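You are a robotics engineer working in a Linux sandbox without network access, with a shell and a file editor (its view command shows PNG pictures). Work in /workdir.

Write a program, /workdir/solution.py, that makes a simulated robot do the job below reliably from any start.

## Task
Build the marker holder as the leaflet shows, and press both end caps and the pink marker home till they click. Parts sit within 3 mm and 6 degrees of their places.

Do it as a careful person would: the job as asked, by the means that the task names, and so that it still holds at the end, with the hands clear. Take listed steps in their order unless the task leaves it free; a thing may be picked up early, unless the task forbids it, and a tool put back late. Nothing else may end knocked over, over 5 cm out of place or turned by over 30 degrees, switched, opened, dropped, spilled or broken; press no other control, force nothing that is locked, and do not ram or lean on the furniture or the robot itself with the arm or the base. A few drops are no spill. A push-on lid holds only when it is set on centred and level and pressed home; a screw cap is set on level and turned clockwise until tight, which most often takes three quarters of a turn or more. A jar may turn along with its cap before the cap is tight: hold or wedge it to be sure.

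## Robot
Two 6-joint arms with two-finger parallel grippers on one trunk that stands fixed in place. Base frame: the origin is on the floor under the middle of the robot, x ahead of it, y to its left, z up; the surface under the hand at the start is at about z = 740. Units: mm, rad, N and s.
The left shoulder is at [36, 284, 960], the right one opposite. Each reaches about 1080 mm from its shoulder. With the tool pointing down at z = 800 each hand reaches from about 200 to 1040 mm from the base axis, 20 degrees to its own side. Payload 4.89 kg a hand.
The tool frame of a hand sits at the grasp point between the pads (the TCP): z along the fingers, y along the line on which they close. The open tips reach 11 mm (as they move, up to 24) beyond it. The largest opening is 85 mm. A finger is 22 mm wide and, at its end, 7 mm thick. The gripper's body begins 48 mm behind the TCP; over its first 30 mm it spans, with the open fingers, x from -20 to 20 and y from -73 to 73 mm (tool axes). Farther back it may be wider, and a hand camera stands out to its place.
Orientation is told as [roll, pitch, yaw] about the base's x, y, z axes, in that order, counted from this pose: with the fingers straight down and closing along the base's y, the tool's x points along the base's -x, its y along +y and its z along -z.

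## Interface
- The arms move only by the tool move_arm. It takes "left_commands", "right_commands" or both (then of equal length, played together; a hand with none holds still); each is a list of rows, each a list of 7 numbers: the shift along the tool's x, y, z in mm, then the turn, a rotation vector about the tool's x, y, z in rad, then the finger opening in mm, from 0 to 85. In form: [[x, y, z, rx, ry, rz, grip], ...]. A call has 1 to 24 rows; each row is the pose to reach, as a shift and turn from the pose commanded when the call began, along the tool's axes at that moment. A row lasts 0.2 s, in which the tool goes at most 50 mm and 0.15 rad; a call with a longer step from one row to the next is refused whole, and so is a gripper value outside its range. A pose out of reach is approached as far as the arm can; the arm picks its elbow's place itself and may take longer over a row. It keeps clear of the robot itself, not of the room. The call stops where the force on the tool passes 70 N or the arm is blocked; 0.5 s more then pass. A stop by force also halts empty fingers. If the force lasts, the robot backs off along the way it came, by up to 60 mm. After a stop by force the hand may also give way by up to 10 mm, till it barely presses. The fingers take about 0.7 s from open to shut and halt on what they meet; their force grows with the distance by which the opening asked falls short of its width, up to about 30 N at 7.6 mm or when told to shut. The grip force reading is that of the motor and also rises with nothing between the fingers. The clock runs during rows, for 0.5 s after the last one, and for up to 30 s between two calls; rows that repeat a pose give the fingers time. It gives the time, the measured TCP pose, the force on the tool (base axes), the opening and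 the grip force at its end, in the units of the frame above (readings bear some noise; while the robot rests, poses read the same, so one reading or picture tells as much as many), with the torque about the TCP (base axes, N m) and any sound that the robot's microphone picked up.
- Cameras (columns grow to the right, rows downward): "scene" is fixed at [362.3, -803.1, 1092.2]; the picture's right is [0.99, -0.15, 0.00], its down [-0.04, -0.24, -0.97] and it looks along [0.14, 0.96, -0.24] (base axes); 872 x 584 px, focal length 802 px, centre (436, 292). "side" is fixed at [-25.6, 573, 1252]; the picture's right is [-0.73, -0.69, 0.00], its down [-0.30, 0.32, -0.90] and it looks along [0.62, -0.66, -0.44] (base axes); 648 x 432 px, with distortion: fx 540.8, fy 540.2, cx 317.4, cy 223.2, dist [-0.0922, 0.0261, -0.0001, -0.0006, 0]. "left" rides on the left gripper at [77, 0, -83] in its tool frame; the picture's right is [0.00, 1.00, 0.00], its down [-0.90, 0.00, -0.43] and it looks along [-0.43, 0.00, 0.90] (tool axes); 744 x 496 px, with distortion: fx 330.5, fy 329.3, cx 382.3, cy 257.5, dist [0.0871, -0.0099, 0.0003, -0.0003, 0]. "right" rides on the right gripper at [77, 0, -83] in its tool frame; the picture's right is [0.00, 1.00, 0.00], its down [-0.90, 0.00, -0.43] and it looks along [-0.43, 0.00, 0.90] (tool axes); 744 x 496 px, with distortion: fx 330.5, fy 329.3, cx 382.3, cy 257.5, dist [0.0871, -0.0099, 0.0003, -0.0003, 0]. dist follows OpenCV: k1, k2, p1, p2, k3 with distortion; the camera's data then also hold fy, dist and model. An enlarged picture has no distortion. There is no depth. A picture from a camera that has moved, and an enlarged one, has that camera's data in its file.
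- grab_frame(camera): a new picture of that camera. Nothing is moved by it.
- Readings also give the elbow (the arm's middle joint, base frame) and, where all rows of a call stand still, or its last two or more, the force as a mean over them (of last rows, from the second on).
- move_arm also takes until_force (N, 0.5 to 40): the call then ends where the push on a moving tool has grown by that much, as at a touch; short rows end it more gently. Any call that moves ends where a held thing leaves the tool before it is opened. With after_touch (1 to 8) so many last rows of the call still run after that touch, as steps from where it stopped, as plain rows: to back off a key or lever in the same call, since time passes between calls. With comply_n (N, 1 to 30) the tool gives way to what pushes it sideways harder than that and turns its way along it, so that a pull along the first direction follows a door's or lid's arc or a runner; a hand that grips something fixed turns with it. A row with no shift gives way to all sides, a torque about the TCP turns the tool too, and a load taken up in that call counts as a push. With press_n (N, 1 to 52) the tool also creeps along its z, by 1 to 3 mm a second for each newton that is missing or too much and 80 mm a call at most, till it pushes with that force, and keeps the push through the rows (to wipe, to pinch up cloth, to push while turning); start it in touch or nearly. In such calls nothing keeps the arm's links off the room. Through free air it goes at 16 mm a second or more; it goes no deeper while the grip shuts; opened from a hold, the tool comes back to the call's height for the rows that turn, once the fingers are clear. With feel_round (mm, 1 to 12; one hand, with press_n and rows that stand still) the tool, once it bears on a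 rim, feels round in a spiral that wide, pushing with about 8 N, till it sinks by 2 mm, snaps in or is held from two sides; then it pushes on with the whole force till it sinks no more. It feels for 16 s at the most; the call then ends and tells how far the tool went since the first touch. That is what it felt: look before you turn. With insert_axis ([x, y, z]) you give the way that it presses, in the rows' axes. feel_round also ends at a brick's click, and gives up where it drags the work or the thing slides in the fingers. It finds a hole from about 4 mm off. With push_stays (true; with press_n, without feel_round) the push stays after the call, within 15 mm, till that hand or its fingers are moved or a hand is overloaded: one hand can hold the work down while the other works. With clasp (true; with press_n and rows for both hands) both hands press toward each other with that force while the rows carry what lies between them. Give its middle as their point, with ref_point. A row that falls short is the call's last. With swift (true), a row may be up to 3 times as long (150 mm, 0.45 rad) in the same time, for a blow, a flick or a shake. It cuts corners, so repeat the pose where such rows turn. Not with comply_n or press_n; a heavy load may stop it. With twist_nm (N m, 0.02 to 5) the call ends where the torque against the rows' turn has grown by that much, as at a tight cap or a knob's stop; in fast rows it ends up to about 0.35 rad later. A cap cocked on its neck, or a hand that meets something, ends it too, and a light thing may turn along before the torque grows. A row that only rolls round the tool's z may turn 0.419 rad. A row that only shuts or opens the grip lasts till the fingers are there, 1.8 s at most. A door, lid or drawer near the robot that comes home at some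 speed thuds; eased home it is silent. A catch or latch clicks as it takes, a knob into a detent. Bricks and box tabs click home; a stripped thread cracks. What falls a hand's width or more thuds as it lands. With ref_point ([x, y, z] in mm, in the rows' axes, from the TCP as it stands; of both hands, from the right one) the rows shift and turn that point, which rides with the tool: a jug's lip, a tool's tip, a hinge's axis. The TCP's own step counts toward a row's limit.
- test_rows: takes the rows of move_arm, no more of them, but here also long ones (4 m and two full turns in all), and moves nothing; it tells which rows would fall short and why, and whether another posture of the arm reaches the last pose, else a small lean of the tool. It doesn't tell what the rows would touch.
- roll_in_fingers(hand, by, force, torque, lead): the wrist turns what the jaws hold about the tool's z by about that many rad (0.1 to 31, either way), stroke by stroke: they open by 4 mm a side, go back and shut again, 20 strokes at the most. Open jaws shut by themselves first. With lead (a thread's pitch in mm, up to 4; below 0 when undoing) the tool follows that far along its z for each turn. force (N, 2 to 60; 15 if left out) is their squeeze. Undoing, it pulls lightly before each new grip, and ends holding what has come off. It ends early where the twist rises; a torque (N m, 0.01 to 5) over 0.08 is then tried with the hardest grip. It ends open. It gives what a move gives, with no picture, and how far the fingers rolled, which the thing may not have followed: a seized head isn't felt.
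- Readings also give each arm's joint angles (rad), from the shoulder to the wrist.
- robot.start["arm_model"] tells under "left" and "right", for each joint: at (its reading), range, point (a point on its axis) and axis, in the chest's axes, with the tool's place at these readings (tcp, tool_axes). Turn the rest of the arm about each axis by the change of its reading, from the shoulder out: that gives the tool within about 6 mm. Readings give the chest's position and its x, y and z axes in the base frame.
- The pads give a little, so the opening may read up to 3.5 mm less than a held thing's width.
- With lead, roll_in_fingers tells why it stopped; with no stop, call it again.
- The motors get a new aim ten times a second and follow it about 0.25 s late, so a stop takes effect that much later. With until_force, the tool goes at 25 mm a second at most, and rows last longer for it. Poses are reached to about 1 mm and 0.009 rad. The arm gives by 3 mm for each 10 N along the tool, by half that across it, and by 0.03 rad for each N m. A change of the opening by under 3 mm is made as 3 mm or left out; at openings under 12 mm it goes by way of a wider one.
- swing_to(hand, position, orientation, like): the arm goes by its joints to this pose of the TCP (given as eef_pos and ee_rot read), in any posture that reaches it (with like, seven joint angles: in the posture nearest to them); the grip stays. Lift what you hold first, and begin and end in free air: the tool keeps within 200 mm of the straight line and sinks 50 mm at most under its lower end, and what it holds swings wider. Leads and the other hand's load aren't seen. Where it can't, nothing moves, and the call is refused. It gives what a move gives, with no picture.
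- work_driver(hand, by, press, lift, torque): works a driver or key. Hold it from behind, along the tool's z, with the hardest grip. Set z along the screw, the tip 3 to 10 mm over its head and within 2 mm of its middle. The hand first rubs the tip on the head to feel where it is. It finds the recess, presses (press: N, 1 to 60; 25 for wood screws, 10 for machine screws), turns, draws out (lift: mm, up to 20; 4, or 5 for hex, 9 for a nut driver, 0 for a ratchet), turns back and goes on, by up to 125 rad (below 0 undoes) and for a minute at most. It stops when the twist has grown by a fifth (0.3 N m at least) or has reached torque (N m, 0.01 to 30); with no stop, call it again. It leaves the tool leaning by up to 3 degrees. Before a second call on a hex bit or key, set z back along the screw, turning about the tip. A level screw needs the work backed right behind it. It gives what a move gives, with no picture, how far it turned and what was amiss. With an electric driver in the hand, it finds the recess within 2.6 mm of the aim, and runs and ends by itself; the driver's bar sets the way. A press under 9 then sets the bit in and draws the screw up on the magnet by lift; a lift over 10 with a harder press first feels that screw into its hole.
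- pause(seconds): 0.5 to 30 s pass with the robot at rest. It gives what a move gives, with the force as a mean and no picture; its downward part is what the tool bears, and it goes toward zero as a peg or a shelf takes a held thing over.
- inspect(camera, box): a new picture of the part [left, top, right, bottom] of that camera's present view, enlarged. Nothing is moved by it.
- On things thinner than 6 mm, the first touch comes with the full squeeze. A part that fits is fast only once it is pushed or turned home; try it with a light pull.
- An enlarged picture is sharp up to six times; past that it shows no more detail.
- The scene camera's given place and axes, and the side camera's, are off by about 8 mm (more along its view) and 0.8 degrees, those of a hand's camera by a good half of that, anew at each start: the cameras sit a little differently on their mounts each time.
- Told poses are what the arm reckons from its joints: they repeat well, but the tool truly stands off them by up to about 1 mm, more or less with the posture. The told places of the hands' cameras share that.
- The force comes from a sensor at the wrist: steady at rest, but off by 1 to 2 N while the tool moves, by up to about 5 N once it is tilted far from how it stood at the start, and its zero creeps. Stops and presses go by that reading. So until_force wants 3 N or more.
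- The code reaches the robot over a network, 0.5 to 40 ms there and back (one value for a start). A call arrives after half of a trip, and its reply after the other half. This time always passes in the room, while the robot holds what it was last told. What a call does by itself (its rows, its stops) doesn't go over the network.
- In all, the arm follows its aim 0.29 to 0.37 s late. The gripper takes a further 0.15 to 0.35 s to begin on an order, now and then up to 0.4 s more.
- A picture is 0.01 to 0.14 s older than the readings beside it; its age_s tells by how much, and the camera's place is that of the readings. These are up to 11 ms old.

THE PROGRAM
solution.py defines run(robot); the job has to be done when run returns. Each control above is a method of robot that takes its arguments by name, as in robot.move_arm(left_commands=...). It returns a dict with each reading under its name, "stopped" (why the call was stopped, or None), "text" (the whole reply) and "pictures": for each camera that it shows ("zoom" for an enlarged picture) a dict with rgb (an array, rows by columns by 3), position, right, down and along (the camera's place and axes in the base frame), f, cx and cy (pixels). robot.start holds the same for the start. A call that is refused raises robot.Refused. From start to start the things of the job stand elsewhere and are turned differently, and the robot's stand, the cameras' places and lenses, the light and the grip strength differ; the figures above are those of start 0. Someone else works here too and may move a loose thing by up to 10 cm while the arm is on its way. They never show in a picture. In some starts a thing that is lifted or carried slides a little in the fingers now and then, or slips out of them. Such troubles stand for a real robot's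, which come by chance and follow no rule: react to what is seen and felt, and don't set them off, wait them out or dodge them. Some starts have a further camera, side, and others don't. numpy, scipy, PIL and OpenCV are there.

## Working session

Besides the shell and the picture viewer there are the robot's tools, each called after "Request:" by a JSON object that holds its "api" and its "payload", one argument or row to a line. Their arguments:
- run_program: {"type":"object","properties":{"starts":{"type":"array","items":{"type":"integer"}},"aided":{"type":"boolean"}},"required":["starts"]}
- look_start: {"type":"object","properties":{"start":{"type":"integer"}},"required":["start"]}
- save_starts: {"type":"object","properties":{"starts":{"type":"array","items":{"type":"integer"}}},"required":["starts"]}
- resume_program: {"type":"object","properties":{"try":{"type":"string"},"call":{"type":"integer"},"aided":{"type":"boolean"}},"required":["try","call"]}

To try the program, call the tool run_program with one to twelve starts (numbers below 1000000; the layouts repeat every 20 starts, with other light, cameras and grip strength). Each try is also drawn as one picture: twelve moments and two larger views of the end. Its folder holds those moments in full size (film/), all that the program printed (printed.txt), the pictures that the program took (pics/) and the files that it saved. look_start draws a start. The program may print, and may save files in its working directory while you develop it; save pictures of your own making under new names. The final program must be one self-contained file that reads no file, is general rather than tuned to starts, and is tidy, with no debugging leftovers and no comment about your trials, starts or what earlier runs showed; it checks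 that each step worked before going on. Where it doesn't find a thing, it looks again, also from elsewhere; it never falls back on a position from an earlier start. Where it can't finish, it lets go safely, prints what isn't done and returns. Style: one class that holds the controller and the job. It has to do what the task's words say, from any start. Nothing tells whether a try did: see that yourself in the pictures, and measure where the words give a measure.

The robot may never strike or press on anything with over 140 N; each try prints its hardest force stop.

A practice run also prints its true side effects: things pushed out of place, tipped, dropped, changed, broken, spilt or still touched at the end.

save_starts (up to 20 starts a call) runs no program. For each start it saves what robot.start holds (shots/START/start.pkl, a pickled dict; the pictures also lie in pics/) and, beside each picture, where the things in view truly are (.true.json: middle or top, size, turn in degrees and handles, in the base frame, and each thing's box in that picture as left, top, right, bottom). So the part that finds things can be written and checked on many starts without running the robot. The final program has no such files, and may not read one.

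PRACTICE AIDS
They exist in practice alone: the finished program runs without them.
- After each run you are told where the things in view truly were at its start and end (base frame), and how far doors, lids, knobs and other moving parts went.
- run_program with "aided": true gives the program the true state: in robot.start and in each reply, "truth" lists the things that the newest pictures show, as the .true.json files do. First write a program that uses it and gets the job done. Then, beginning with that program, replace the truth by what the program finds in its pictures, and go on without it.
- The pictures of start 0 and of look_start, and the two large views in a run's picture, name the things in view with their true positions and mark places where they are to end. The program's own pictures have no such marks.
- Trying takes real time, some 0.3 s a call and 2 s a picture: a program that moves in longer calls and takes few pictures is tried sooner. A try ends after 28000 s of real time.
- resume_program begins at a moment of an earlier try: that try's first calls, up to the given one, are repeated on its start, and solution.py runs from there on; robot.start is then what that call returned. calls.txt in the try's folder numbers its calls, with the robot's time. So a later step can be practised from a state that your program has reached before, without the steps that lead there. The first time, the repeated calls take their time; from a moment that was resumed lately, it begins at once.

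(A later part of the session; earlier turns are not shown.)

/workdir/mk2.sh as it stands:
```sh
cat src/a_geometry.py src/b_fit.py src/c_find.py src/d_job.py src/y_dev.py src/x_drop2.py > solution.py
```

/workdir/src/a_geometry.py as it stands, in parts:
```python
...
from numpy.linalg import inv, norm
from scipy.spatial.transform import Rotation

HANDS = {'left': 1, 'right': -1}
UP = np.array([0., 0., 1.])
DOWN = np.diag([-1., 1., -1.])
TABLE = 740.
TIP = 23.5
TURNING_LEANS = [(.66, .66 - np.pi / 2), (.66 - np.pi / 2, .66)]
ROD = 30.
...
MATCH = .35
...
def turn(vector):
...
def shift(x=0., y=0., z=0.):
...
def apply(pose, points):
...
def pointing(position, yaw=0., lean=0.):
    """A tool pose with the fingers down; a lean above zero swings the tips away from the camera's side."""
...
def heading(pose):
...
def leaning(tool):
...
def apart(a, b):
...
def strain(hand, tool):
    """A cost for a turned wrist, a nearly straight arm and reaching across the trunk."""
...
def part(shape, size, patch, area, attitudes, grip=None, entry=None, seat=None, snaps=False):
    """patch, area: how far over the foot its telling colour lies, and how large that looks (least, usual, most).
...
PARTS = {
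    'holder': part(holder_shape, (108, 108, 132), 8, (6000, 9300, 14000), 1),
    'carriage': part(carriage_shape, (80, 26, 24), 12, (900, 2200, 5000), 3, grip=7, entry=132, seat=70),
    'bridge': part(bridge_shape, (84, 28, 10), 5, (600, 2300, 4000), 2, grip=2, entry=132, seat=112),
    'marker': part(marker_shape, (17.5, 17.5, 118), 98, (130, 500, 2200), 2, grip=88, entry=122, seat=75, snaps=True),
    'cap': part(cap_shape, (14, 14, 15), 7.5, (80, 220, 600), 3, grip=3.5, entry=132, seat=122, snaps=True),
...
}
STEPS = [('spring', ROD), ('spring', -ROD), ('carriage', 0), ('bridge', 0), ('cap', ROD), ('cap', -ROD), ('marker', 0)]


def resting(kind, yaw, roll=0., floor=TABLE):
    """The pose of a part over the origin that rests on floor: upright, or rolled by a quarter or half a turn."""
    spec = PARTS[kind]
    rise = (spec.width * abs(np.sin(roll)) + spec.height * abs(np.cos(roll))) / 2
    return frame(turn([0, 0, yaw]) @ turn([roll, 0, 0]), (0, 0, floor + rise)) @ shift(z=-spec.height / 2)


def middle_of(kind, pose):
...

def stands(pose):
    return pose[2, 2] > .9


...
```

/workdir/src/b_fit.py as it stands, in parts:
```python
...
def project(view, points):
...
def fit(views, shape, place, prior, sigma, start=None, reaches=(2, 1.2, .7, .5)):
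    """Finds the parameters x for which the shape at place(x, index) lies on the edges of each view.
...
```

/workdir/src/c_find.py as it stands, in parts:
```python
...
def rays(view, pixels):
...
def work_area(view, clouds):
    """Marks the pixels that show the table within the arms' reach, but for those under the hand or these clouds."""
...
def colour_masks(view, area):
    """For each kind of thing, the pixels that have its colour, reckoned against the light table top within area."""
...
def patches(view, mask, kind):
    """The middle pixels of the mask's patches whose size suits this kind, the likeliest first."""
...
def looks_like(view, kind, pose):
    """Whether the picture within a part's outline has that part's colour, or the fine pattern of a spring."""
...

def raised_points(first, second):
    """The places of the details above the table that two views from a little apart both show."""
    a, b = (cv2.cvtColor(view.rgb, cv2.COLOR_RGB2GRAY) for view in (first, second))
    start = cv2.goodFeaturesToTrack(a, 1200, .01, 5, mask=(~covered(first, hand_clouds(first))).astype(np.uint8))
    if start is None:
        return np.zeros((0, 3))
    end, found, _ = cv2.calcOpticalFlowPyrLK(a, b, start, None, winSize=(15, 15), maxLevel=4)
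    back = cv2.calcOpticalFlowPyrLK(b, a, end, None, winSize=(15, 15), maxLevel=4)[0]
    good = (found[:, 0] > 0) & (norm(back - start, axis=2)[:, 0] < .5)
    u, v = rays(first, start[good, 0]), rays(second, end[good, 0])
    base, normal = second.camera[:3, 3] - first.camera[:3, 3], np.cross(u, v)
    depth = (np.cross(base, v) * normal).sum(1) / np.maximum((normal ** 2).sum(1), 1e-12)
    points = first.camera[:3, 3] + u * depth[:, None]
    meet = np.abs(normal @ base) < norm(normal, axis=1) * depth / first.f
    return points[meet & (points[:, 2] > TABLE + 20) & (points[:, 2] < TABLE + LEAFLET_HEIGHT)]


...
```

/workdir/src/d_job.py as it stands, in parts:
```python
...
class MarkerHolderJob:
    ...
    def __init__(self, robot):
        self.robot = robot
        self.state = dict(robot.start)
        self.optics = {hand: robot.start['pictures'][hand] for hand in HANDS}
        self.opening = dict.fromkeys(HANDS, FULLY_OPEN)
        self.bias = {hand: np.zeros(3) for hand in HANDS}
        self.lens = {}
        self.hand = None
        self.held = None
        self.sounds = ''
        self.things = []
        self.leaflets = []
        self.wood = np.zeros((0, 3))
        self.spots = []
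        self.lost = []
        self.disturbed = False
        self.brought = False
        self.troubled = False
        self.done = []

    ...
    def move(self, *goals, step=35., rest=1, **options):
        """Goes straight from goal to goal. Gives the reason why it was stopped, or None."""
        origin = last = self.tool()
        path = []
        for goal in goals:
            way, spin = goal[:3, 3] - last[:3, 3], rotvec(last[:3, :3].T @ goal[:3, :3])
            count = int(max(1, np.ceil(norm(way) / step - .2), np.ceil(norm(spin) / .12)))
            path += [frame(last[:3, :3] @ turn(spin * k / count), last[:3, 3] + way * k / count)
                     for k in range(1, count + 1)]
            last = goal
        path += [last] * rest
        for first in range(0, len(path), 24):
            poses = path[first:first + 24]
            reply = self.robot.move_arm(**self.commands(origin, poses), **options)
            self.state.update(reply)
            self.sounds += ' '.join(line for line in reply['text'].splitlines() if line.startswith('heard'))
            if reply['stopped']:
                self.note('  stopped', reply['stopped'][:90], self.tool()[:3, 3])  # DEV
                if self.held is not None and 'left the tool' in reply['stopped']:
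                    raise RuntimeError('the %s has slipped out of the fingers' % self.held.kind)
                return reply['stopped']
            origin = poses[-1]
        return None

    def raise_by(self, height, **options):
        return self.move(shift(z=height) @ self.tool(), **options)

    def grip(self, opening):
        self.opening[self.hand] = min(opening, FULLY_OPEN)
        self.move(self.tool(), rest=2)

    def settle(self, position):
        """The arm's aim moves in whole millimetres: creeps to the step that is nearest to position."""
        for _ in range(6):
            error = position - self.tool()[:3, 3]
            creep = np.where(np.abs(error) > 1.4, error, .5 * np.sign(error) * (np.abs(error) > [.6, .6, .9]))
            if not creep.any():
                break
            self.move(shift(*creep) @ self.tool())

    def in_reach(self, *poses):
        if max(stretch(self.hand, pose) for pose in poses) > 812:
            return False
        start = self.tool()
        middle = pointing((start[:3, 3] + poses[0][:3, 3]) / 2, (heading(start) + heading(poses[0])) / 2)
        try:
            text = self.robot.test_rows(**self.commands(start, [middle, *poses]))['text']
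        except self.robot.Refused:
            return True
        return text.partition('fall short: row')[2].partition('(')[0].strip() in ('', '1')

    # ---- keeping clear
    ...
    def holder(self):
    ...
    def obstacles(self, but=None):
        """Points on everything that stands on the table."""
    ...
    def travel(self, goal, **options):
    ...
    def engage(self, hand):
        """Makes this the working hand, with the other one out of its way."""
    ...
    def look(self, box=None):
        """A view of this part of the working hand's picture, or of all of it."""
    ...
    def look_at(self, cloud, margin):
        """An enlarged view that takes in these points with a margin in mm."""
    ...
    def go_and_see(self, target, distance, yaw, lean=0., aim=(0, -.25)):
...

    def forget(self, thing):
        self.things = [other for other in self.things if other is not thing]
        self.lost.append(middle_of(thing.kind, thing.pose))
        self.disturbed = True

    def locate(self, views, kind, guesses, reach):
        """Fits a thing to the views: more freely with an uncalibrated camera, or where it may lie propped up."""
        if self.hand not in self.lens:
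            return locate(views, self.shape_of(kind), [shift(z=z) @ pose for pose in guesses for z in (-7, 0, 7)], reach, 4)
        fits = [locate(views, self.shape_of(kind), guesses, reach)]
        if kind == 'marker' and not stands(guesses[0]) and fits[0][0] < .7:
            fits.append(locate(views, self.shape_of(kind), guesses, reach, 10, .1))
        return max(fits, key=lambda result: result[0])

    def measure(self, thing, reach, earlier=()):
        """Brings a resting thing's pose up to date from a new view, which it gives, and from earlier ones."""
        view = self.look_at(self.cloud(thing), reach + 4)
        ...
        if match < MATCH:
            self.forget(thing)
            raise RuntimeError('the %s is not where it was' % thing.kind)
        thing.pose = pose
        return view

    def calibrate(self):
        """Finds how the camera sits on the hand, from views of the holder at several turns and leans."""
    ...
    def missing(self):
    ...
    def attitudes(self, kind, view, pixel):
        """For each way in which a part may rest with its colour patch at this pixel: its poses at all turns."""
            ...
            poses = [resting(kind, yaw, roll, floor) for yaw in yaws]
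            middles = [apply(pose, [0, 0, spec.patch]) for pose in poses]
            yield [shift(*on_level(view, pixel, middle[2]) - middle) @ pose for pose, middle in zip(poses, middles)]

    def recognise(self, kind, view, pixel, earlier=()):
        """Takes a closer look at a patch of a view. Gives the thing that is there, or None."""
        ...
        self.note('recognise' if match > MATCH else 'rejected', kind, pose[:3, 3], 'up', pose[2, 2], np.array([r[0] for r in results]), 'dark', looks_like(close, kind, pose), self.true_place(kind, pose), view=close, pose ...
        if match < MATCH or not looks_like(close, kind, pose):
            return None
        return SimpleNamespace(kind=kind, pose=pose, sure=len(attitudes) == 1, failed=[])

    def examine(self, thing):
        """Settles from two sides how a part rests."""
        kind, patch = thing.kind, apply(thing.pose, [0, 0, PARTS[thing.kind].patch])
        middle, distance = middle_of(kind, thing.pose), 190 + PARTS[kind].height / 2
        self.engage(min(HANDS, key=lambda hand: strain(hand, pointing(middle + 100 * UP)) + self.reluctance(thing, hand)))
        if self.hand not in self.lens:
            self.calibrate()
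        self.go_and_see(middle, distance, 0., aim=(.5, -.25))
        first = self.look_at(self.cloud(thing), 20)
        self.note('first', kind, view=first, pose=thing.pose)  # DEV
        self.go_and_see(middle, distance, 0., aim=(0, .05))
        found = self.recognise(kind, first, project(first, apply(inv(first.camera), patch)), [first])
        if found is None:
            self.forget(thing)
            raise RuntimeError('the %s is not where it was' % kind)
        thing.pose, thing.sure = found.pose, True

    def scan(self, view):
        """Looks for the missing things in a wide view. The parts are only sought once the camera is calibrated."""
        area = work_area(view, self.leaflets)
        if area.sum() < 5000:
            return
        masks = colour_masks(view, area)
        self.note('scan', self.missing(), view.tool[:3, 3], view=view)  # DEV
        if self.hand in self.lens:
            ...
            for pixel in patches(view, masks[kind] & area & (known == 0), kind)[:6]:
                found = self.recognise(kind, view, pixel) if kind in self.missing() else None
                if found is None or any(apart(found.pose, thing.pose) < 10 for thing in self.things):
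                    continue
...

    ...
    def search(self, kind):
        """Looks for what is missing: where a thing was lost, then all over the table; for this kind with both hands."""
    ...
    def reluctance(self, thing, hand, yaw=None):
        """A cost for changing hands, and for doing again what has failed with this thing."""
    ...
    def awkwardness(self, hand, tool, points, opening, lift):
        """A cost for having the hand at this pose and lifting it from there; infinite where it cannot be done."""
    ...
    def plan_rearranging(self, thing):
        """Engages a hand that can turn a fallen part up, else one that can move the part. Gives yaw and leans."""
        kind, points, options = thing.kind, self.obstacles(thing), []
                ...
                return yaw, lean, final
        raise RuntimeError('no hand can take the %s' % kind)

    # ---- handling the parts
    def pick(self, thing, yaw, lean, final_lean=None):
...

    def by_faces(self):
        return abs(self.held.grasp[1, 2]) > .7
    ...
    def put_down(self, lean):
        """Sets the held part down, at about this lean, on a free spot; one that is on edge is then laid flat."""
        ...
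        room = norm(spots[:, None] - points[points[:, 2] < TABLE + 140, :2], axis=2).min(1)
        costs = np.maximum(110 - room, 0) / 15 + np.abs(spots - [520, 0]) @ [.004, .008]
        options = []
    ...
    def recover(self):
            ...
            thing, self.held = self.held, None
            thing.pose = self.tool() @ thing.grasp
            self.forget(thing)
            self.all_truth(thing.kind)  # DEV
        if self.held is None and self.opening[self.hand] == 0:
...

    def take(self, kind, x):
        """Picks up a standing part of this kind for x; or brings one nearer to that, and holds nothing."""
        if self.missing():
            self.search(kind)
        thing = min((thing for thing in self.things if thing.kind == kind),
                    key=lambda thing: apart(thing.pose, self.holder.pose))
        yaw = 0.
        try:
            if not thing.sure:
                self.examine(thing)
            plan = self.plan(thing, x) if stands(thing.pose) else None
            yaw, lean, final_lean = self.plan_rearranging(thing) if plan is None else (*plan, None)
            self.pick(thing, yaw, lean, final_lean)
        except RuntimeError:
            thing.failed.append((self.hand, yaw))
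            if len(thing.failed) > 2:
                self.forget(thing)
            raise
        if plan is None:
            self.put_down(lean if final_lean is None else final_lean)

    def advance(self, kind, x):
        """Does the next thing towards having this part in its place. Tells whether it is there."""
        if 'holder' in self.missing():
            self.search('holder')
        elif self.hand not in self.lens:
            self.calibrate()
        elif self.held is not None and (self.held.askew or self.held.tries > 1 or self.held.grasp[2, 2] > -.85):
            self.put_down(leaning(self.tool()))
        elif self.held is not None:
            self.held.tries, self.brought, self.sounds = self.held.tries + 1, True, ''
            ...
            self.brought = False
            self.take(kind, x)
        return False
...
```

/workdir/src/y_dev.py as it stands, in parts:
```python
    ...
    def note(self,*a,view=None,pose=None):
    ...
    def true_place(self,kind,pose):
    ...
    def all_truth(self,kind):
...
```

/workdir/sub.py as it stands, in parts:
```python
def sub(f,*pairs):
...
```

```bash
cd /workdir; for s in 120 121 122 123 124 126; do echo == $s; grep -E "FAIL|truth|RECOVERED|GAVE|rearrange|put down|recognise|stopped" runs/019_start$s/log.txt | awk '$1>75' | grep -v DROP | sed 's/has slipped out of the fingers/SLIP/; s/is not where it was/GONE/; s/holder base[^|]*|//; s/base \[[^|]*|//; s/dark True//' | cut -c1-150 | head -34; done
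```

```text
== 120
81 FAIL the bridge SLIP [579.75 -98. 924.4] 
84  truth  bridge [590 -118 745] yaw -23 tilt 0 
90 recognise bridge [589.47 -117.14 739.88] up 1.0 [0.98 0.36]  TRUE-mine [1. -1. 0.] tilt 0 #36
95 recognise bridge [589.88 -117.28 739.74] up 1.0 [0.94 0.24]  TRUE-mine [0. -1. 0.] tilt 0 #38
104  stopped stopped in row 7 (left hand): the force on the tool changed by as much as was asked; the c [590.12 -117.98 775.77] 
104 FAIL the hand met something on its way to the bridge [590.12 -117.98 775.77] 
148  stopped stopped in row 7 (right hand): the force on the tool changed by as much as was asked; the [589.84 -117.6 775.94] 
148 FAIL the hand met something on its way to the bridge [589.84 -117.6 775.94] 
161  stopped stopped in row 6 (right hand): the force on the tool changed by as much as was asked; the [589.34 -118. 775.99] 
161 FAIL the hand met something on its way to the bridge [589.34 -118. 775.99] 
170 recognise bridge [589.45 -118.37 739.9] up 1.0 [0.81 0.48]  TRUE-mine [1. 0. 0.] tilt 0 #51
175 recognise bridge [589.59 -118.42 739.76] up 1.0 [0.94 0.26]  TRUE-mine [0. 0. 0.] tilt 0 #53
183  stopped stopped in row 7 (right hand): the force on the tool changed by as much as was asked; the [590.4 -117.83 775.99] 
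183 FAIL the hand met something on its way to the bridge [590.4 -117.83 775.99] 
207  stopped stopped in row 7 (left hand): the force on the tool changed by as much as was asked; the c [590.28 -117.76 775.72] 
207 FAIL the hand met something on its way to the bridge [590.28 -117.76 775.72] 
220  stopped stopped in row 7 (left hand): the force on the tool changed by as much as was asked; the c [589.69 -117.79 775.45] 
220 FAIL the hand met something on its way to the bridge [589.69 -117.79 775.45] 
229 recognise bridge [589.77 -116.98 739.93] up 1.0 [0.82 0.5]  TRUE-mine [0. -1. 0.] tilt 0 #61
235 recognise bridge [589.74 -117. 739.81] up 1.0 [0.94 0.25]  TRUE-mine [0. -1. 0.] tilt 0 #63
243  stopped stopped in row 7 (left hand): the force on the tool changed by as much as was asked; the c [589.87 -117.87 776.2] 
243 FAIL the hand met something on its way to the bridge [589.87 -117.87 776.2] 
266  stopped stopped in row 6 (right hand): the force on the tool changed by as much as was asked; the [590.51 -117.56 775.78] 
266 FAIL the hand met something on its way to the bridge [590.51 -117.56 775.78] 
279  stopped stopped in row 7 (right hand): the force on the tool changed by as much as was asked; the [590.52 -118.03 775.47] 
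279 FAIL the hand met something on its way to the bridge [590.52 -118.03 775.47] 
288 recognise bridge [589.69 -118.34 739.94] up 1.0 [0.82 0.48]  TRUE-mine [0. 0. 0.] tilt 0 #71
291 recognise bridge [589.72 -118.29 739.93] up 1.0 [0.96 0.3]  TRUE-mine [0. 0. 0.] tilt 0 #73
298 recognise bridge [590.15 -118.65 739.9] up 1.0 [0.91 0.26]  TRUE-mine [-0. 1. 0.] tilt 0 #76
305 recognise bridge [575.37 -107.14 754.] up -0.0 [0.37 0.42] dark False TRUE-mine [10. -13. -9.] tilt 0 #81
321 recognise bridge [589.5 -117.16 739.92] up 1.0 [0.82 0.51]  TRUE-mine [0. -1. 0.] tilt 0 #85
324 recognise bridge [589.63 -117.23 739.95] up 1.0 [0.97 0.35]  TRUE-mine [0. -1. 0.] tilt 0 #87
330 recognise bridge [589.73 -117.56 739.9] up 1.0 [0.92 0.29]  TRUE-mine [0. -0. 0.] tilt 0 #91
335 recognise bridge [586.78 -116.13 740.] up 1.0 [0.41 0.44]  TRUE-mine [3. -2. 0.] tilt 0 #94
== 121
111 FAIL the bridge SLIP [454.64 -208.04 922.22] 
114  truth  bridge [482 -261 745] yaw 174 tilt 0 
119 recognise bridge [482.88 -260.78 739.99] up 1.0 [0.84 0.29]  TRUE-mine [-1. -0. 0.] tilt 0 #41
124 recognise bridge [483. -260.57 739.86] up 1.0 [0.95 0.26]  TRUE-mine [-1. -0. 0.] tilt 0 #43
141 FAIL the bridge SLIP [518.26 -185.41 922.7] 
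144  truth  bridge [506 -238 745] yaw -126 tilt 180 
150 recognise bridge [506.95 -237.3 739.99] up 1.0 [0.96 0.34]  TRUE-mine [-1. -1. 0.] tilt 180 #49
156 recognise bridge [507.12 -237.3 740.] up 1.0 [0.82 0.13]  TRUE-mine [-1. -1. 0.] tilt 180 #51
169 RECOVERED bridge 
180  stopped stopped in row 11 (right hand): the force on the tool changed by as much as was asked; the [289.63 -160.07 767.77] 
180 put down bridge [300.08 -159.82 740.21] [-0. 0. 1.] [0.13 0.14 0.14] 
202 FAIL the cap SLIP [450.38 -237.01 924.48] 
204  truth  cap [423 -280 747] yaw 85 tilt 0 | cap [307 -311 747] yaw -172 tilt 0 
209 recognise cap [424.33 -279.2 740.01] up 1.0 [0.93 0.27 0.7]  TRUE-mine [-1. -1. -1.] tilt 0 #63
214 recognise cap [424.05 -279.16 740.02] up 1.0 [0.81 0.23 0.71]  TRUE-mine [-1. -1. -1.] tilt 0 #65
230 FAIL the cap SLIP [505.94 -138.67 924.73] 
232  truth  cap [363 -643 749] yaw 174 tilt 90 | cap [307 -311 747] yaw -172 tilt 0 
278 RECOVERED cap 
289  stopped stopped in row 12 (left hand): the force on the tool changed by as much as was asked; the [520.66 -40.79 765.43] 
289 put down cap [520.49 -40.92 740.42] [0.01 0. 1.] [0.69 -0.9 -1.57] 
324 recognise marker [443.81 -10.41 748.94] up 1.0 [0.67 0.17 0.07 0.1]  TRUE-mine [-1. 1. 0.] tilt 0 #98
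343 FAIL the marker SLIP [486.03 -83.31 1008.21] 
346  truth  marker [544 -8 749] yaw 4 tilt 89 
350 recognise marker [549.51 -69.47 746.39] up 0.05 [0.17 0.59]  TRUE-mine [-1. 3. -0.] tilt 89 #104
350 recognise cap [440. -7.68 747.] up -0.0 [0.3 0.35 0.3 0.29 0.4 0.28] dark False TRUE-mine [134. -19. 0.] tilt 88 #106
358 recognise cap [579.82 -23.5 740.] up 1.0 [0.4 0.36 0.36]  TRUE-mine [1. -1. -0.] tilt 88 #109
364 recognise marker [549.07 -69.22 747.11] up 0.03 [0.09 0.55]  TRUE-mine [-1. 2. 0.] tilt 89 #111
364 FAIL no hand can take the marker [503.87 -10.66 885.66] 
371 FAIL no hand can take the marker [503.67 -10.76 921.56] 
374 FAIL no hand can take the marker [503.67 -10.76 921.56] 
380 recognise marker [548.45 -69.03 747.88] up 0.04 [0.2 0.5]  TRUE-mine [-1. 2. -1.] tilt 89 #113
387 recognise marker [548.75 -69.2 747.56] up 0.03 [0.08 0.56]  TRUE-mine [-1. 2. -0.] tilt 89 #115
387 FAIL no hand can take the marker [503.84 -10.03 887.74] 
394 FAIL no hand can take the marker [503.84 -10.03 921.14] 
== 122
125 FAIL the bridge SLIP [435.79 -73.41 922.02] 
127  truth  bridge [417 -90 745] yaw 160 tilt 0 
133 recognise bridge [417.26 -89.31 739.94] up 1.0 [0.95 0.4]  TRUE-mine [-0. -1. 0.] tilt 0 #40
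138 recognise bridge [416.94 -89.33 739.93] up 1.0 [0.84 0.29]  TRUE-mine [0. -1. 0.] tilt 0 #42
155 FAIL the bridge SLIP [519.44 -11.61 923.31] 
158  truth  bridge [491 -37 745] yaw -169 tilt 0 
165 recognise bridge [491.08 -36.91 739.91] up 1.0 [0.83 0.43]  TRUE-mine [-0. -0. 0.] tilt 0 #48
171 recognise bridge [491.2 -36.85 739.84] up 1.0 [0.97 0.15]  TRUE-mine [-0. -0. 0.] tilt 0 #50
171 FAIL no hand can take the bridge [475.8 -35.68 834.43] 
178 FAIL no hand can take the bridge [475.7 -35.98 920.93] 
181 FAIL no hand can take the bridge [475.5 -35.98 922.23] 
188 recognise bridge [491.12 -36.86 739.96] up 1.0 [0.95 0.55]  TRUE-mine [-0. -0. 0.] tilt 0 #52
194 recognise bridge [491.16 -36.81 739.89] up 1.0 [0.96 0.14]  TRUE-mine [-0. -0. 0.] tilt 0 #54
194 FAIL no hand can take the bridge [474.76 -37.04 834.17] 
200 FAIL no hand can take the bridge [474.36 -37.44 920.87] 
204 FAIL no hand can take the bridge [475.46 -36.94 921.77] 
210 recognise bridge [491.09 -36.85 739.95] up 1.0 [0.95 0.54]  TRUE-mine [-0. -0. 0.] tilt 0 #56
216 recognise bridge [491.26 -36.84 739.83] up 1.0 [0.96 0.15]  TRUE-mine [-0. -0. 0.] tilt 0 #58
216 FAIL no hand can take the bridge [475.18 -36.09 833.79] 
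222 FAIL no hand can take the bridge [475.48 -36.59 921.49] 
226 FAIL no hand can take the bridge [475.48 -36.59 921.49] 
232 recognise bridge [490.99 -36.54 739.95] up 1.0 [0.95 0.54]  TRUE-mine [0. -0. 0.] tilt 0 #60
235 recognise bridge [490.89 -36.72 739.96] up 1.0 [0.94 0.35]  TRUE-mine [0. -0. 0.] tilt 0 #62
239 recognise bridge [491.19 -36.42 739.97] up 1.0 [0.91 0.31]  TRUE-mine [-0. -1. 0.] tilt 0 #64
243 recognise bridge [491.24 -36.75 739.92] up 1.0 [0.88 0.36]  TRUE-mine [-0. -0. 0.] tilt 0 #66
263 recognise bridge [491.37 -38.01 739.94] up 1.0 [0.96 0.56]  TRUE-mine [-0. 1. 0.] tilt 0 #73
266 recognise bridge [491.62 -37.95 739.94] up 1.0 [0.95 0.34]  TRUE-mine [-1. 1. 0.] tilt 0 #75
273 recognise bridge [491.53 -37.98 739.87] up 1.0 [0.86 0.35]  TRUE-mine [-1. 1. 0.] tilt 0 #78
287 FAIL the bridge cannot be found [732.42 172.12 1060.38] 
301 recognise bridge [491.68 -38. 739.94] up 1.0 [0.97 0.31]  TRUE-mine [-1. 1. 0.] tilt 0 #88
307 recognise bridge [491.66 -38.54 739.8] up 1.0 [0.84 0.11]  TRUE-mine [-1. 2. 0.] tilt 0 #90
307 FAIL no hand can take the bridge [475.36 -38.61 834.27] 
313 FAIL no hand can take the bridge [475.96 -38.81 921.67] 
317 FAIL no hand can take the bridge [475.96 -38.81 921.57] 
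== 123
86 FAIL the bridge SLIP [633.15 -130.18 924.12] 
89  truth  bridge [635 -98 745] yaw -170 tilt 0 
95 recognise bridge [635.96 -97.24 739.94] up 1.0 [0.97 0.19]  TRUE-mine [-1. -1. 0.] tilt 0 #39
101 recognise bridge [635.79 -97.33 739.85] up 1.0 [0.95 0.27]  TRUE-mine [-1. -1. 0.] tilt 0 #41
118 FAIL the bridge SLIP [628.92 -161.76 923.02] 
121  truth  bridge [604 -126 745] yaw 174 tilt 180 
127 recognise bridge [604.92 -125.01 740.] up 1.0 [0.83 0.35]  TRUE-mine [-1. -1. 0.] tilt 180 #47
133 recognise bridge [604.73 -125.22 739.9] up 1.0 [0.91 0.25]  TRUE-mine [-1. -1. 0.] tilt 180 #49
133 FAIL no hand can take the bridge [591.22 -77.49 828.44] 
139 FAIL no hand can take the bridge [591.02 -77.59 921.64] 
143 FAIL no hand can take the bridge [591.02 -77.59 921.54] 
149 recognise bridge [604.74 -125.06 739.98] up 1.0 [0.96 0.43]  TRUE-mine [-1. -1. 0.] tilt 180 #51
155 recognise bridge [604.73 -125.18 739.96] up 1.0 [0.9 0.25]  TRUE-mine [-1. -1. 0.] tilt 180 #53
155 FAIL no hand can take the bridge [591.74 -78.53 829.17] 
161 FAIL no hand can take the bridge [590.84 -78.03 921.17] 
165 FAIL no hand can take the bridge [590.84 -77.93 921.07] 
171 recognise bridge [604.76 -125.23 739.98] up 1.0 [0.97 0.43]  TRUE-mine [-1. -1. 0.] tilt 180 #55
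177 recognise bridge [604.42 -125.11 739.82] up 1.0 [0.91 0.25]  TRUE-mine [-0. -1. 0.] tilt 180 #57
177 FAIL no hand can take the bridge [592.24 -78.07 828.54] 
183 FAIL no hand can take the bridge [591.94 -77.97 921.14] 
187 FAIL no hand can take the bridge [591.94 -77.97 921.24] 
193 recognise bridge [604.7 -124.97 739.99] up 1.0 [0.96 0.29]  TRUE-mine [-1. -1. 0.] tilt 180 #59
196 recognise bridge [613.25 -125.86 740.03] up 1.0 [0.45 0.16]  TRUE-mine [-9. -0. -0.] tilt 180 #61
199 recognise bridge [604.7 -125.41 739.94] up 1.0 [0.91 0.27]  TRUE-mine [-1. -1. 0.] tilt 180 #63
202 recognise bridge [605.23 -125.65 739.95] up 1.0 [0.89 0.25]  TRUE-mine [-1. -0. 0.] tilt 180 #65
207 recognise bridge [604.32 -125.53 739.94] up 1.0 [0.83 0.3]  TRUE-mine [-0. -0. 0.] tilt 180 #67
242 recognise bridge [604.48 -126.39 739.97] up 1.0 [0.93 0.32]  TRUE-mine [-0. 0. 0.] tilt 180 #76
245 recognise bridge [604.33 -126.25 739.95] up 1.0 [0.89 0.3]  TRUE-mine [-0. 0. 0.] tilt 180 #78
256 recognise bridge [604.53 -126.34 739.93] up 1.0 [0.88 0.28]  TRUE-mine [-1. 0. 0.] tilt 180 #83
261 recognise bridge [604.53 -126. 739.93] up 1.0 [0.8 0.29]  TRUE-mine [-1. -0. 0.] tilt 180 #85
264 FAIL the bridge cannot be found [330.74 169.92 1060.24] 
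272 recognise bridge [604.56 -126.16 739.94] up 1.0 [0.88 0.26]  TRUE-mine [-1. 0. 0.] tilt 180 #88
279 recognise bridge [604.02 -126.41 739.9] up 1.0 [0.91 0.27]  TRUE-mine [-0. 0. 0.] tilt 180 #90
279 FAIL no hand can take the bridge [591.48 -79.07 828.8] 
== 124
116 FAIL the bridge SLIP [745.95 -95.85 924.59] 
118  truth  bridge [785 -110 745] yaw -10 tilt 0 
124 recognise bridge [786.12 -110.18 740.] up 1.0 [0.98 0.39]  TRUE-mine [-1. 0. -0.] tilt 0 #53
129 recognise bridge [786. -110.43 740.09] up 1.0 [0.97 0.31]  TRUE-mine [-1. 0. -0.] tilt 0 #55
146 FAIL the bridge SLIP [770.76 -4.68 923.21] 
149  truth  bridge [776 -30 769] yaw -41 tilt 0 
155 recognise bridge [780.07 -31.48 740.03] up 1.0 [0.56 0.53]  TRUE-mine [-4. 1. 24.] tilt 0 #61
161 FAIL the bridge GONE [764.9 -31.1 834.41] 
169 recognise bridge [779.19 -29.13 740.05] up 1.0 [0.55 0.48]  TRUE-mine [-3. -1. 24.] tilt 0 #65
175 FAIL the bridge GONE [764.09 -28.79 834.29] 
184 recognise bridge [779.32 -29.3 740.02] up 1.0 [0.56 0.46]  TRUE-mine [-3. -1. 24.] tilt 0 #69
189 FAIL the bridge GONE [764.48 -28.72 834.05] 
198 recognise bridge [779.21 -29.39 740.02] up 1.0 [0.55 0.48]  TRUE-mine [-3. -1. 24.] tilt 0 #73
198 recognise bridge [874. 391.84 754.02] up 0.0 [0.25 0.51]  TRUE-mine [-98. -427. 15.] tilt 0 #74
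211 FAIL the bridge GONE [858.75 397.24 842.64] 
230 recognise bridge [783.77 -22.32 740.02] up 1.0 [0.42 0.38]  TRUE-mine [-8. -8. 24.] tilt 0 #82
256 recognise bridge [793.35 -60.58 739.94] up 1.0 [0.37 0.31]  TRUE-mine [-17. 31. 24.] tilt 0 #90
262 FAIL the bridge GONE [778.2 -59.63 833.3] 
271 recognise bridge [778.51 -26.77 740.06] up 1.0 [0.54 0.34]  TRUE-mine [-3. -3. 24.] tilt 0 #94
274 recognise bridge [783.21 -20.76 740.02] up 1.0 [0.48 0.43]  TRUE-mine [-7. -9. 24.] tilt 0 #96
280 FAIL the bridge GONE [767.6 -20.89 834.11] 
288 recognise bridge [779.2 -30.22 740.01] up 1.0 [0.48 0.49]  TRUE-mine [-3. 0. 24.] tilt 0 #100
288 recognise bridge [874.34 391.23 754.] up 0.0 [0.22 0.43]  TRUE-mine [-98. -426. 15.] tilt 0 #101
302 FAIL the bridge GONE [858.07 396.52 842.75] 
320 recognise bridge [783.89 -22.35 740.01] up 1.0 [0.43 0.38]  TRUE-mine [-8. -8. 24.] tilt 0 #109
333 recognise bridge [803.98 -38.52 754.01] up -0.0 [0.28 0.35]  TRUE-mine [-31. 5. 15.] tilt 0 #115
348 FAIL the bridge GONE [791.66 -34.58 843.36] 
356 recognise bridge [773.82 -32.38 753.99] up -0.0 [0.48 0.56]  TRUE-mine [5. 6. 15.] tilt 0 #119
362 FAIL the bridge GONE [754.47 -35.54 842.98] 
370 recognise bridge [780.15 -28.45 740.05] up 1.0 [0.56 0.37]  TRUE-mine [-4. -2. 24.] tilt 0 #123
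370 recognise bridge [874.16 392.63 754.01] up 0.0 [0.26 0.51]  TRUE-mine [-98. -428. 15.] tilt 0 #124
384 FAIL the bridge GONE [858.19 397.84 842.28] 
402 recognise bridge [784.29 -22.35 740.] up 1.0 [0.46 0.4]  TRUE-mine [-8. -8. 24.] tilt 0 #132
428 recognise bridge [792.95 -60.35 739.93] up 1.0 [0.36 0.32]  TRUE-mine [-17. 30. 24.] tilt 0 #140
== 126
77 FAIL the bridge SLIP [387.81 -56.83 923.61] 
79  truth  bridge [488 -37 745] yaw -11 tilt 180 
85 recognise bridge [487.84 -35.6 740.] up 1.0 [0.89 0.3]  TRUE-mine [0. -1. 0.] tilt 180 #32
91 recognise bridge [487.68 -35.91 740.11] up 1.0 [0.94 0.31]  TRUE-mine [0. -1. -0.] tilt 180 #34
108 FAIL the bridge SLIP [390.13 -58.46 923.13] 
110  truth  bridge [455 -52 745] yaw 47 tilt 180 
116 recognise bridge [455.02 -50.28 739.99] up 1.0 [0.98 0.35]  TRUE-mine [-0. -2. 0.] tilt 180 #40
121 recognise bridge [454.97 -50.56 740.07] up 1.0 [0.87 0.09]  TRUE-mine [0. -1. -0.] tilt 180 #42
135 RECOVERED bridge 
145  stopped stopped in row 11 (left hand): the force on the tool changed by as much as was asked; the [480.25 -80.23 766.04] 
145 put down bridge [480.42 -80.35 740.06] [-0.01 0. 1.] [0.25 -0.3 -0.04] 
167 FAIL the cap SLIP [407.34 -133.88 924.74] 
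169  truth  cap [572 139 747] yaw -6 tilt 0 | cap [462 -175 747] yaw 2 tilt 0 
174 recognise cap [461.03 -174.41 740.] up 1.0 [0.92 0.33 0.73]  TRUE-mine [1. -1. -0.] tilt 0 #54
179 recognise cap [461.5 -174.5 740.14] up 1.0 [0.82 0.22 0.72]  TRUE-mine [0. -0. -1.] tilt 0 #56
194 FAIL the cap SLIP [407.12 -134.01 924.91] 
197  truth  cap [572 139 747] yaw -6 tilt 0 | cap [461 -174 747] yaw 3 tilt 0 
202 recognise cap [460.52 -172.51 740.] up 1.0 [0.9 0.33 0.72]  TRUE-mine [0. -1. -1.] tilt 0 #62
207 recognise cap [460.22 -172.57 740.09] up 1.0 [0.82 0.28 0.71]  TRUE-mine [1. -1. -1.] tilt 0 #64
218 RECOVERED cap 
227  stopped stopped in row 11 (left hand): the force on the tool changed by as much as was asked; the [459.65 -180.28 767.46] 
227 put down cap [460.16 -180.33 739.83] [0. -0. 1.] [0.16 -0.34 -0.36] 
237 recognise marker [413.2 94.79 749.13] up 1.0 [0.69 0.18 0.08 0.17]  TRUE-mine [-0. -1. -0.] tilt 0 #72
256 FAIL the marker SLIP [397. 6.06 1010.09] 
259  truth  marker [387 -33 748] yaw -167 tilt 89 
264 recognise marker [373.01 25.95 744.73] up 0.07 [0.25 0.54 0.3 0.56]  TRUE-mine [0. -2. -1.] tilt 89 #78
274 recognise marker [372.63 25.13 748.67] up 0.0 [0.12 0.32 0.13 0.53]  TRUE-mine [-0. -1. -1.] tilt 89 #80
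274 FAIL no hand can take the marker [348.43 29.12 878.22] 
284 FAIL no hand can take the marker [348.33 28.92 921.42] 
288 FAIL no hand can take the marker [348.33 28.92 921.42] 
294 recognise marker [372.48 25.87 746.25] up 0.08 [0.25 0.55 0.24 0.55]  TRUE-mine [1. -2. -3.] tilt 89 #82
304 recognise marker [372.39 25.11 748.67] up 0.0 [0.11 0.25 0.13 0.52]  TRUE-mine [-0. -1. -1.] tilt 89 #84
304 FAIL no hand can take the marker [348.23 28.93 881.46] 
314 FAIL no hand can take the marker [347.93 28.93 921.86] 
```

```bash
cd /workdir; cp -r src /tmp/src_before_drag; python3 - <<'EOF'
from sub import sub
sub('src/a_geometry.py',
"from scipy.spatial.transform import Rotation\n",
"from scipy.spatial.distance import cdist\nfrom scipy.spatial.transform import Rotation\n",
"STEPS = [(", "COLOURED = ('carriage', 'bridge', 'marker')\nSTEPS = [(",
"def stands(pose):", '''def patch_of(kind, pose):
    return apply(pose, [0, 0, PARTS[kind].patch])


def stands(pose):''',
"def resting(kind,", '''def new_thing(kind, pose, sure):
    """sure: it is settled how the thing rests. propped: it rests on something, and only its patch's place is known."""
    return SimpleNamespace(kind=kind, pose=pose, sure=sure, propped=False, failed=[])


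def resting(kind,''')
sub('src/c_find.py',
"def raised_points(first, second):", '''def crossing(first, second, u, v):
    """Where the rays u of one view pass the rays v of another, how far apart, and how far from the first camera."""
    base, normal = second.camera[:3, 3] - first.camera[:3, 3], np.cross(u, v)
    size = np.maximum(norm(normal, axis=-1), 1e-6)
    depth = (np.cross(base, v) * normal).sum(-1) / size ** 2
    return first.camera[:3, 3] + u * depth[..., None], np.abs(normal @ base) / size, depth


def patch_place(views, kind, near):
    """Where two wide views both show a patch of this kind's colour close to near, or None."""
    sights = []
    for view in views:
        area = work_area(view, [])
        sights.append([rays(view, np.array(pixel)) for pixel in patches(view, colour_masks(view, area)[kind] & area, kind)])
    crossings = (crossing(*views, u, v) for u, v in product(*sights))
    return next((point for point, miss, _ in crossings
                 if miss < 12 and norm((point - near)[:2]) < 50 and -8 < point[2] - TABLE < 130), None)


def raised_points(first, second):''',
("    u, v = rays(first, start[good, 0]), rays(second, end[good, 0])", "    return points[meet &"),
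"""    points, miss, depth = crossing(first, second, rays(first, start[good, 0]), rays(second, end[good, 0]))
    meet = miss < depth / first.f
""")
EOF
grep -n -A12 "^def raised_points" src/c_find.py | tail -6; cat sub.py
```

```text
102-    back = cv2.calcOpticalFlowPyrLK(b, a, end, None, winSize=(15, 15), maxLevel=4)[0]
103-    good = (found[:, 0] > 0) & (norm(back - start, axis=2)[:, 0] < .5)
104-    points, miss, depth = crossing(first, second, rays(first, start[good, 0]), rays(second, end[good, 0]))
105-    meet = miss < depth / first.f
106-    return points[meet & (points[:, 2] > TABLE + 20) & (points[:, 2] < TABLE + LEAFLET_HEIGHT)]
107-
def sub(f,*pairs):
    s=open(f).read()
    for a,b in zip(pairs[::2],pairs[1::2]):
        if isinstance(a,tuple):
            i=s.index(a[0]); j=s.index(a[1],i) if a[1] else len(s); s=s[:i]+b+s[j:]
        else:
            assert s.count(a)==1,(s.count(a),a); s=s.replace(a,b)
    open(f,'w').write(s)
```

```bash
cd /workdir; python3 - <<'EOF'
from sub import sub
sub('src/d_job.py',
('    def forget(self, thing):', '    def locate('),
'''    def forget(self, thing, radius=0):
        """Gives up the place of a thing, and of the parts within radius that it may have knocked."""
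        middle = middle_of(thing.kind, thing.pose)
        self.things = [other for other in self.things if other is not thing and (
            other.kind == 'holder' or norm((middle_of(other.kind, other.pose) - middle)[:2]) >= radius)]
        self.lost.append(middle)
        self.disturbed = True

''',
"            middles = [apply(pose, [0, 0, spec.patch]) for pose in poses]\n",
"            middles = [patch_of(kind, pose) for pose in poses]\n",
"""        if match < MATCH or not looks_like(close, kind, pose):
            return None
        return SimpleNamespace(kind=kind, pose=pose, sure=len(attitudes) == 1, failed=[])
""",
"""        return new_thing(kind, pose, len(attitudes) == 1) if match > MATCH and looks_like(close, kind, pose) else None

    def suspect(self, kind, view, pixel):
        \"\"\"Takes a coloured patch near to where a part was lost for that part, though its shape does not fit.\"\"\"
        pose = list(self.attitudes(kind, view, pixel))[-1][0]
        near = any(norm((patch_of(kind, pose) - place)[:2]) < 200 for place in self.lost)
        return new_thing(kind, pose, False) if near and kind in COLOURED else None
""",
('    def examine(self, thing):', '    def scan('),
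'''    def examine(self, thing):
        """Settles from two sides how a part rests; where it is propped up, only where its colour patch is."""
        kind, patch = thing.kind, patch_of(thing.kind, thing.pose)
        middle, distance = middle_of(kind, thing.pose), 190 + PARTS[kind].height / 2
        self.engage(min(HANDS, key=lambda hand: strain(hand, pointing(middle + 100 * UP)) + self.reluctance(thing, hand)))
        if self.hand not in self.lens:
            self.calibrate()
        self.go_and_see(middle, distance, 0., aim=(.5, -.25))
        first, wide = self.look_at(self.cloud(thing), 20), self.look()
        self.note('first', kind, view=first, pose=thing.pose)  # DEV
        self.go_and_see(middle, distance, 0., aim=(0, .05))
        place = patch_place([wide, self.look()], kind, patch) if kind in COLOURED else None
        found = self.recognise(kind, first, project(first, apply(inv(first.camera), patch if place is None else place)), [first])
        self.note('patch', place, self.true_place(kind, thing.pose), view=wide)  # DEV
        if found is not None:
            thing.pose = found.pose
        elif place is not None and (place[2] < TABLE + 40 or norm(place[:2] - self.holder.pose[:2, 3]) > 48):
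            thing.pose, thing.propped = shift(*place - patch) @ thing.pose, True
        else:
            self.forget(thing)
            raise RuntimeError('the %s is not where it was' % kind)
        thing.sure = True

''',
"""                found = self.recognise(kind, view, pixel) if kind in self.missing() else None
                if found is None or""",
"""                if kind not in self.missing():
                    break
                found = self.recognise(kind, view, pixel) or self.suspect(kind, view, pixel)
                if found is None or""",
'''        """Engages a hand that can turn a fallen part up, else one that can move the part. Gives yaw and leans."""''',
'''        """Engages a hand that can turn a fallen part up, else one that can move it. Gives yaw and leans, or None."""''',
"""        raise RuntimeError('no hand can take the %s' % kind)
""",
'''        return None

    def plan_dragging(self, thing):
        """Engages a hand whose closed tips can rest on a part and draw it into the open. Gives tool pose and way."""
        spec, cloud, points = PARTS[thing.kind], self.cloud(thing), self.obstacles(thing)
        axis = thing.pose[:3, 2 if spec.round else 0] * [1, 1, 0]
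        ways = [turn(angle * UP)[0] for angle in np.arange(0, 6.2, np.pi / 8)]
        spots = [np.r_[middle_of(thing.kind, thing.pose)[:2], cloud[:, 2].max()] + along * axis
                 for along in np.array([0, 1, -1]) * max(max(spec.length, spec.height) / 2 - 18, 0)]
        if thing.propped:
            cloud = spots = patch_of(thing.kind, thing.pose)[None] + 6 * UP
        elif spec.round and norm(axis) > .7:
            ways = [axis, -axis]
        low = points[points[:, 2] < spots[0][2] + 10, :2]
        way = 50 * max(ways, key=lambda way: sum(min(cdist(cloud[:, :2] + far * way[:2], low).min(), 40)
                                                 for far in (8, 20, 35, 50)) - norm(spots[0][:2] + 50 * way[:2] - MIDDLE) / 20)
        options = []
        for hand, spot, yaw, lean in product(HANDS, spots, np.arange(-1.6, 1.7, .4), (0, .25, -.25)):
            tool = pointing(spot + 11 * abs(np.sin(lean)) * UP, yaw, lean) @ shift(z=-TIP)
            cost = max(self.awkwardness(hand, shift(*share * way) @ tool, points, 0, 60) for share in (0, 1))
            options.append((cost + 4 * abs(lean) + norm(spot - spots[0]) / 40 + self.reluctance(thing, hand, yaw), hand, tool))
        for cost, hand, tool in sorted(options, key=lambda option: option[0])[:12]:
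            if cost < np.inf:
                self.engage(hand)
                if self.in_reach(shift(z=60) @ tool, tool, shift(*way) @ tool):
                    self.note('drag', thing.kind, hand, tool[:3, 3], heading(tool), leaning(tool), way, cost)  # DEV
                    return tool, way
        raise RuntimeError('no hand can get at the %s' % thing.kind)
''',
"    def by_faces(self):",
'''    def drag(self, thing):
        """Frees a part that lies too close to something, or on it, to be taken."""
        tool, way = self.plan_dragging(thing)
        self.opening[self.hand] = 0
        self.travel(shift(z=25) @ tool)
        if self.raise_by(-min(40, tool[2, 3] - TABLE - 2), step=2, rest=0, until_force=4):
            self.move(shift(*way) @ self.tool(), step=4, press_n=5)
        self.note('dragged', self.tool()[:3, 3] - tool[:3, 3], self.state[self.hand + '_wrist_force'])  # DEV
        self.raise_by(50, step=10)
        thing.pose = shift(*way) @ thing.pose
        self.forget(thing, 110)
        self.all_truth(thing.kind)  # DEV

    def by_faces(self):''',
"""            thing.pose = self.tool() @ thing.grasp
            self.forget(thing)
""",
"""            thing.pose = self.tool() @ thing.grasp
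            self.forget(thing, 170)
""",
('    def take(self, kind, x):', '    def advance('),
'''    def take(self, kind, x):
        """Picks up a standing part of this kind for x; or brings one nearer to that, and holds nothing."""
        if self.missing():
            self.search(kind)
        thing = min((thing for thing in self.things if thing.kind == kind),
                    key=lambda thing: apart(thing.pose, self.holder.pose))
        self.brought, yaw = False, 0.
        try:
            if not thing.sure:
                self.examine(thing)
            low = PARTS[kind].height < 30 or not stands(thing.pose)
            if thing.propped or (low and len(thing.failed) > 1):
                return self.drag(thing)
            direct = self.plan(thing, x) if stands(thing.pose) else None
            plan = (*direct, None) if direct else self.plan_rearranging(thing)
            if plan is None and low:
                return self.drag(thing)
            if plan is None:
                raise RuntimeError('no hand can take the %s' % kind)
            yaw, lean, final_lean = plan
            self.pick(thing, yaw, lean, final_lean)
        except RuntimeError:
            thing.failed.append((self.hand, yaw))
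            if len(thing.failed) > 2:
                self.forget(thing, 110)
            raise
        if not direct:
            self.put_down(lean if final_lean is None else final_lean)

''',
"""            self.brought = False
            self.take(kind, x)""", """            self.take(kind, x)""",
"np.abs(spots - [520, 0])", "np.abs(spots - MIDDLE)")
sub('src/a_geometry.py', "TABLE = 740.\n", "TABLE = 740.\nMIDDLE = (520., 0.)\n")
EOF
sh mk2.sh; python3 -c "import solution"; grep -n "sure" src/d_job.py | cut -c1-140
```

```text
249:    def measure(self, thing, reach, earlier=()):
255:        self.note('measure', thing.kind, pose[:3, 3], pose[:3, 3] - thing.pose[:3, 3], match, view=view, pose=pose)  # DEV
271:                views.append(self.measure(holder, 20))
292:        """Measures how the held part sits in the fingers, or notes that it is askew there. Gives the view."""
382:        thing.sure = True
562:        views = [self.measure(thing, 10)]
564:        views.append(self.measure(thing, 4, views))
567:        self.measure(thing, 3, views)
627:        thing.pose, thing.sure, self.held = self.tool() @ thing.grasp, False, None
660:        self.measure(self.holder, 8)
708:        self.measure(self.holder, 8)
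748:            if not thing.sure:
```

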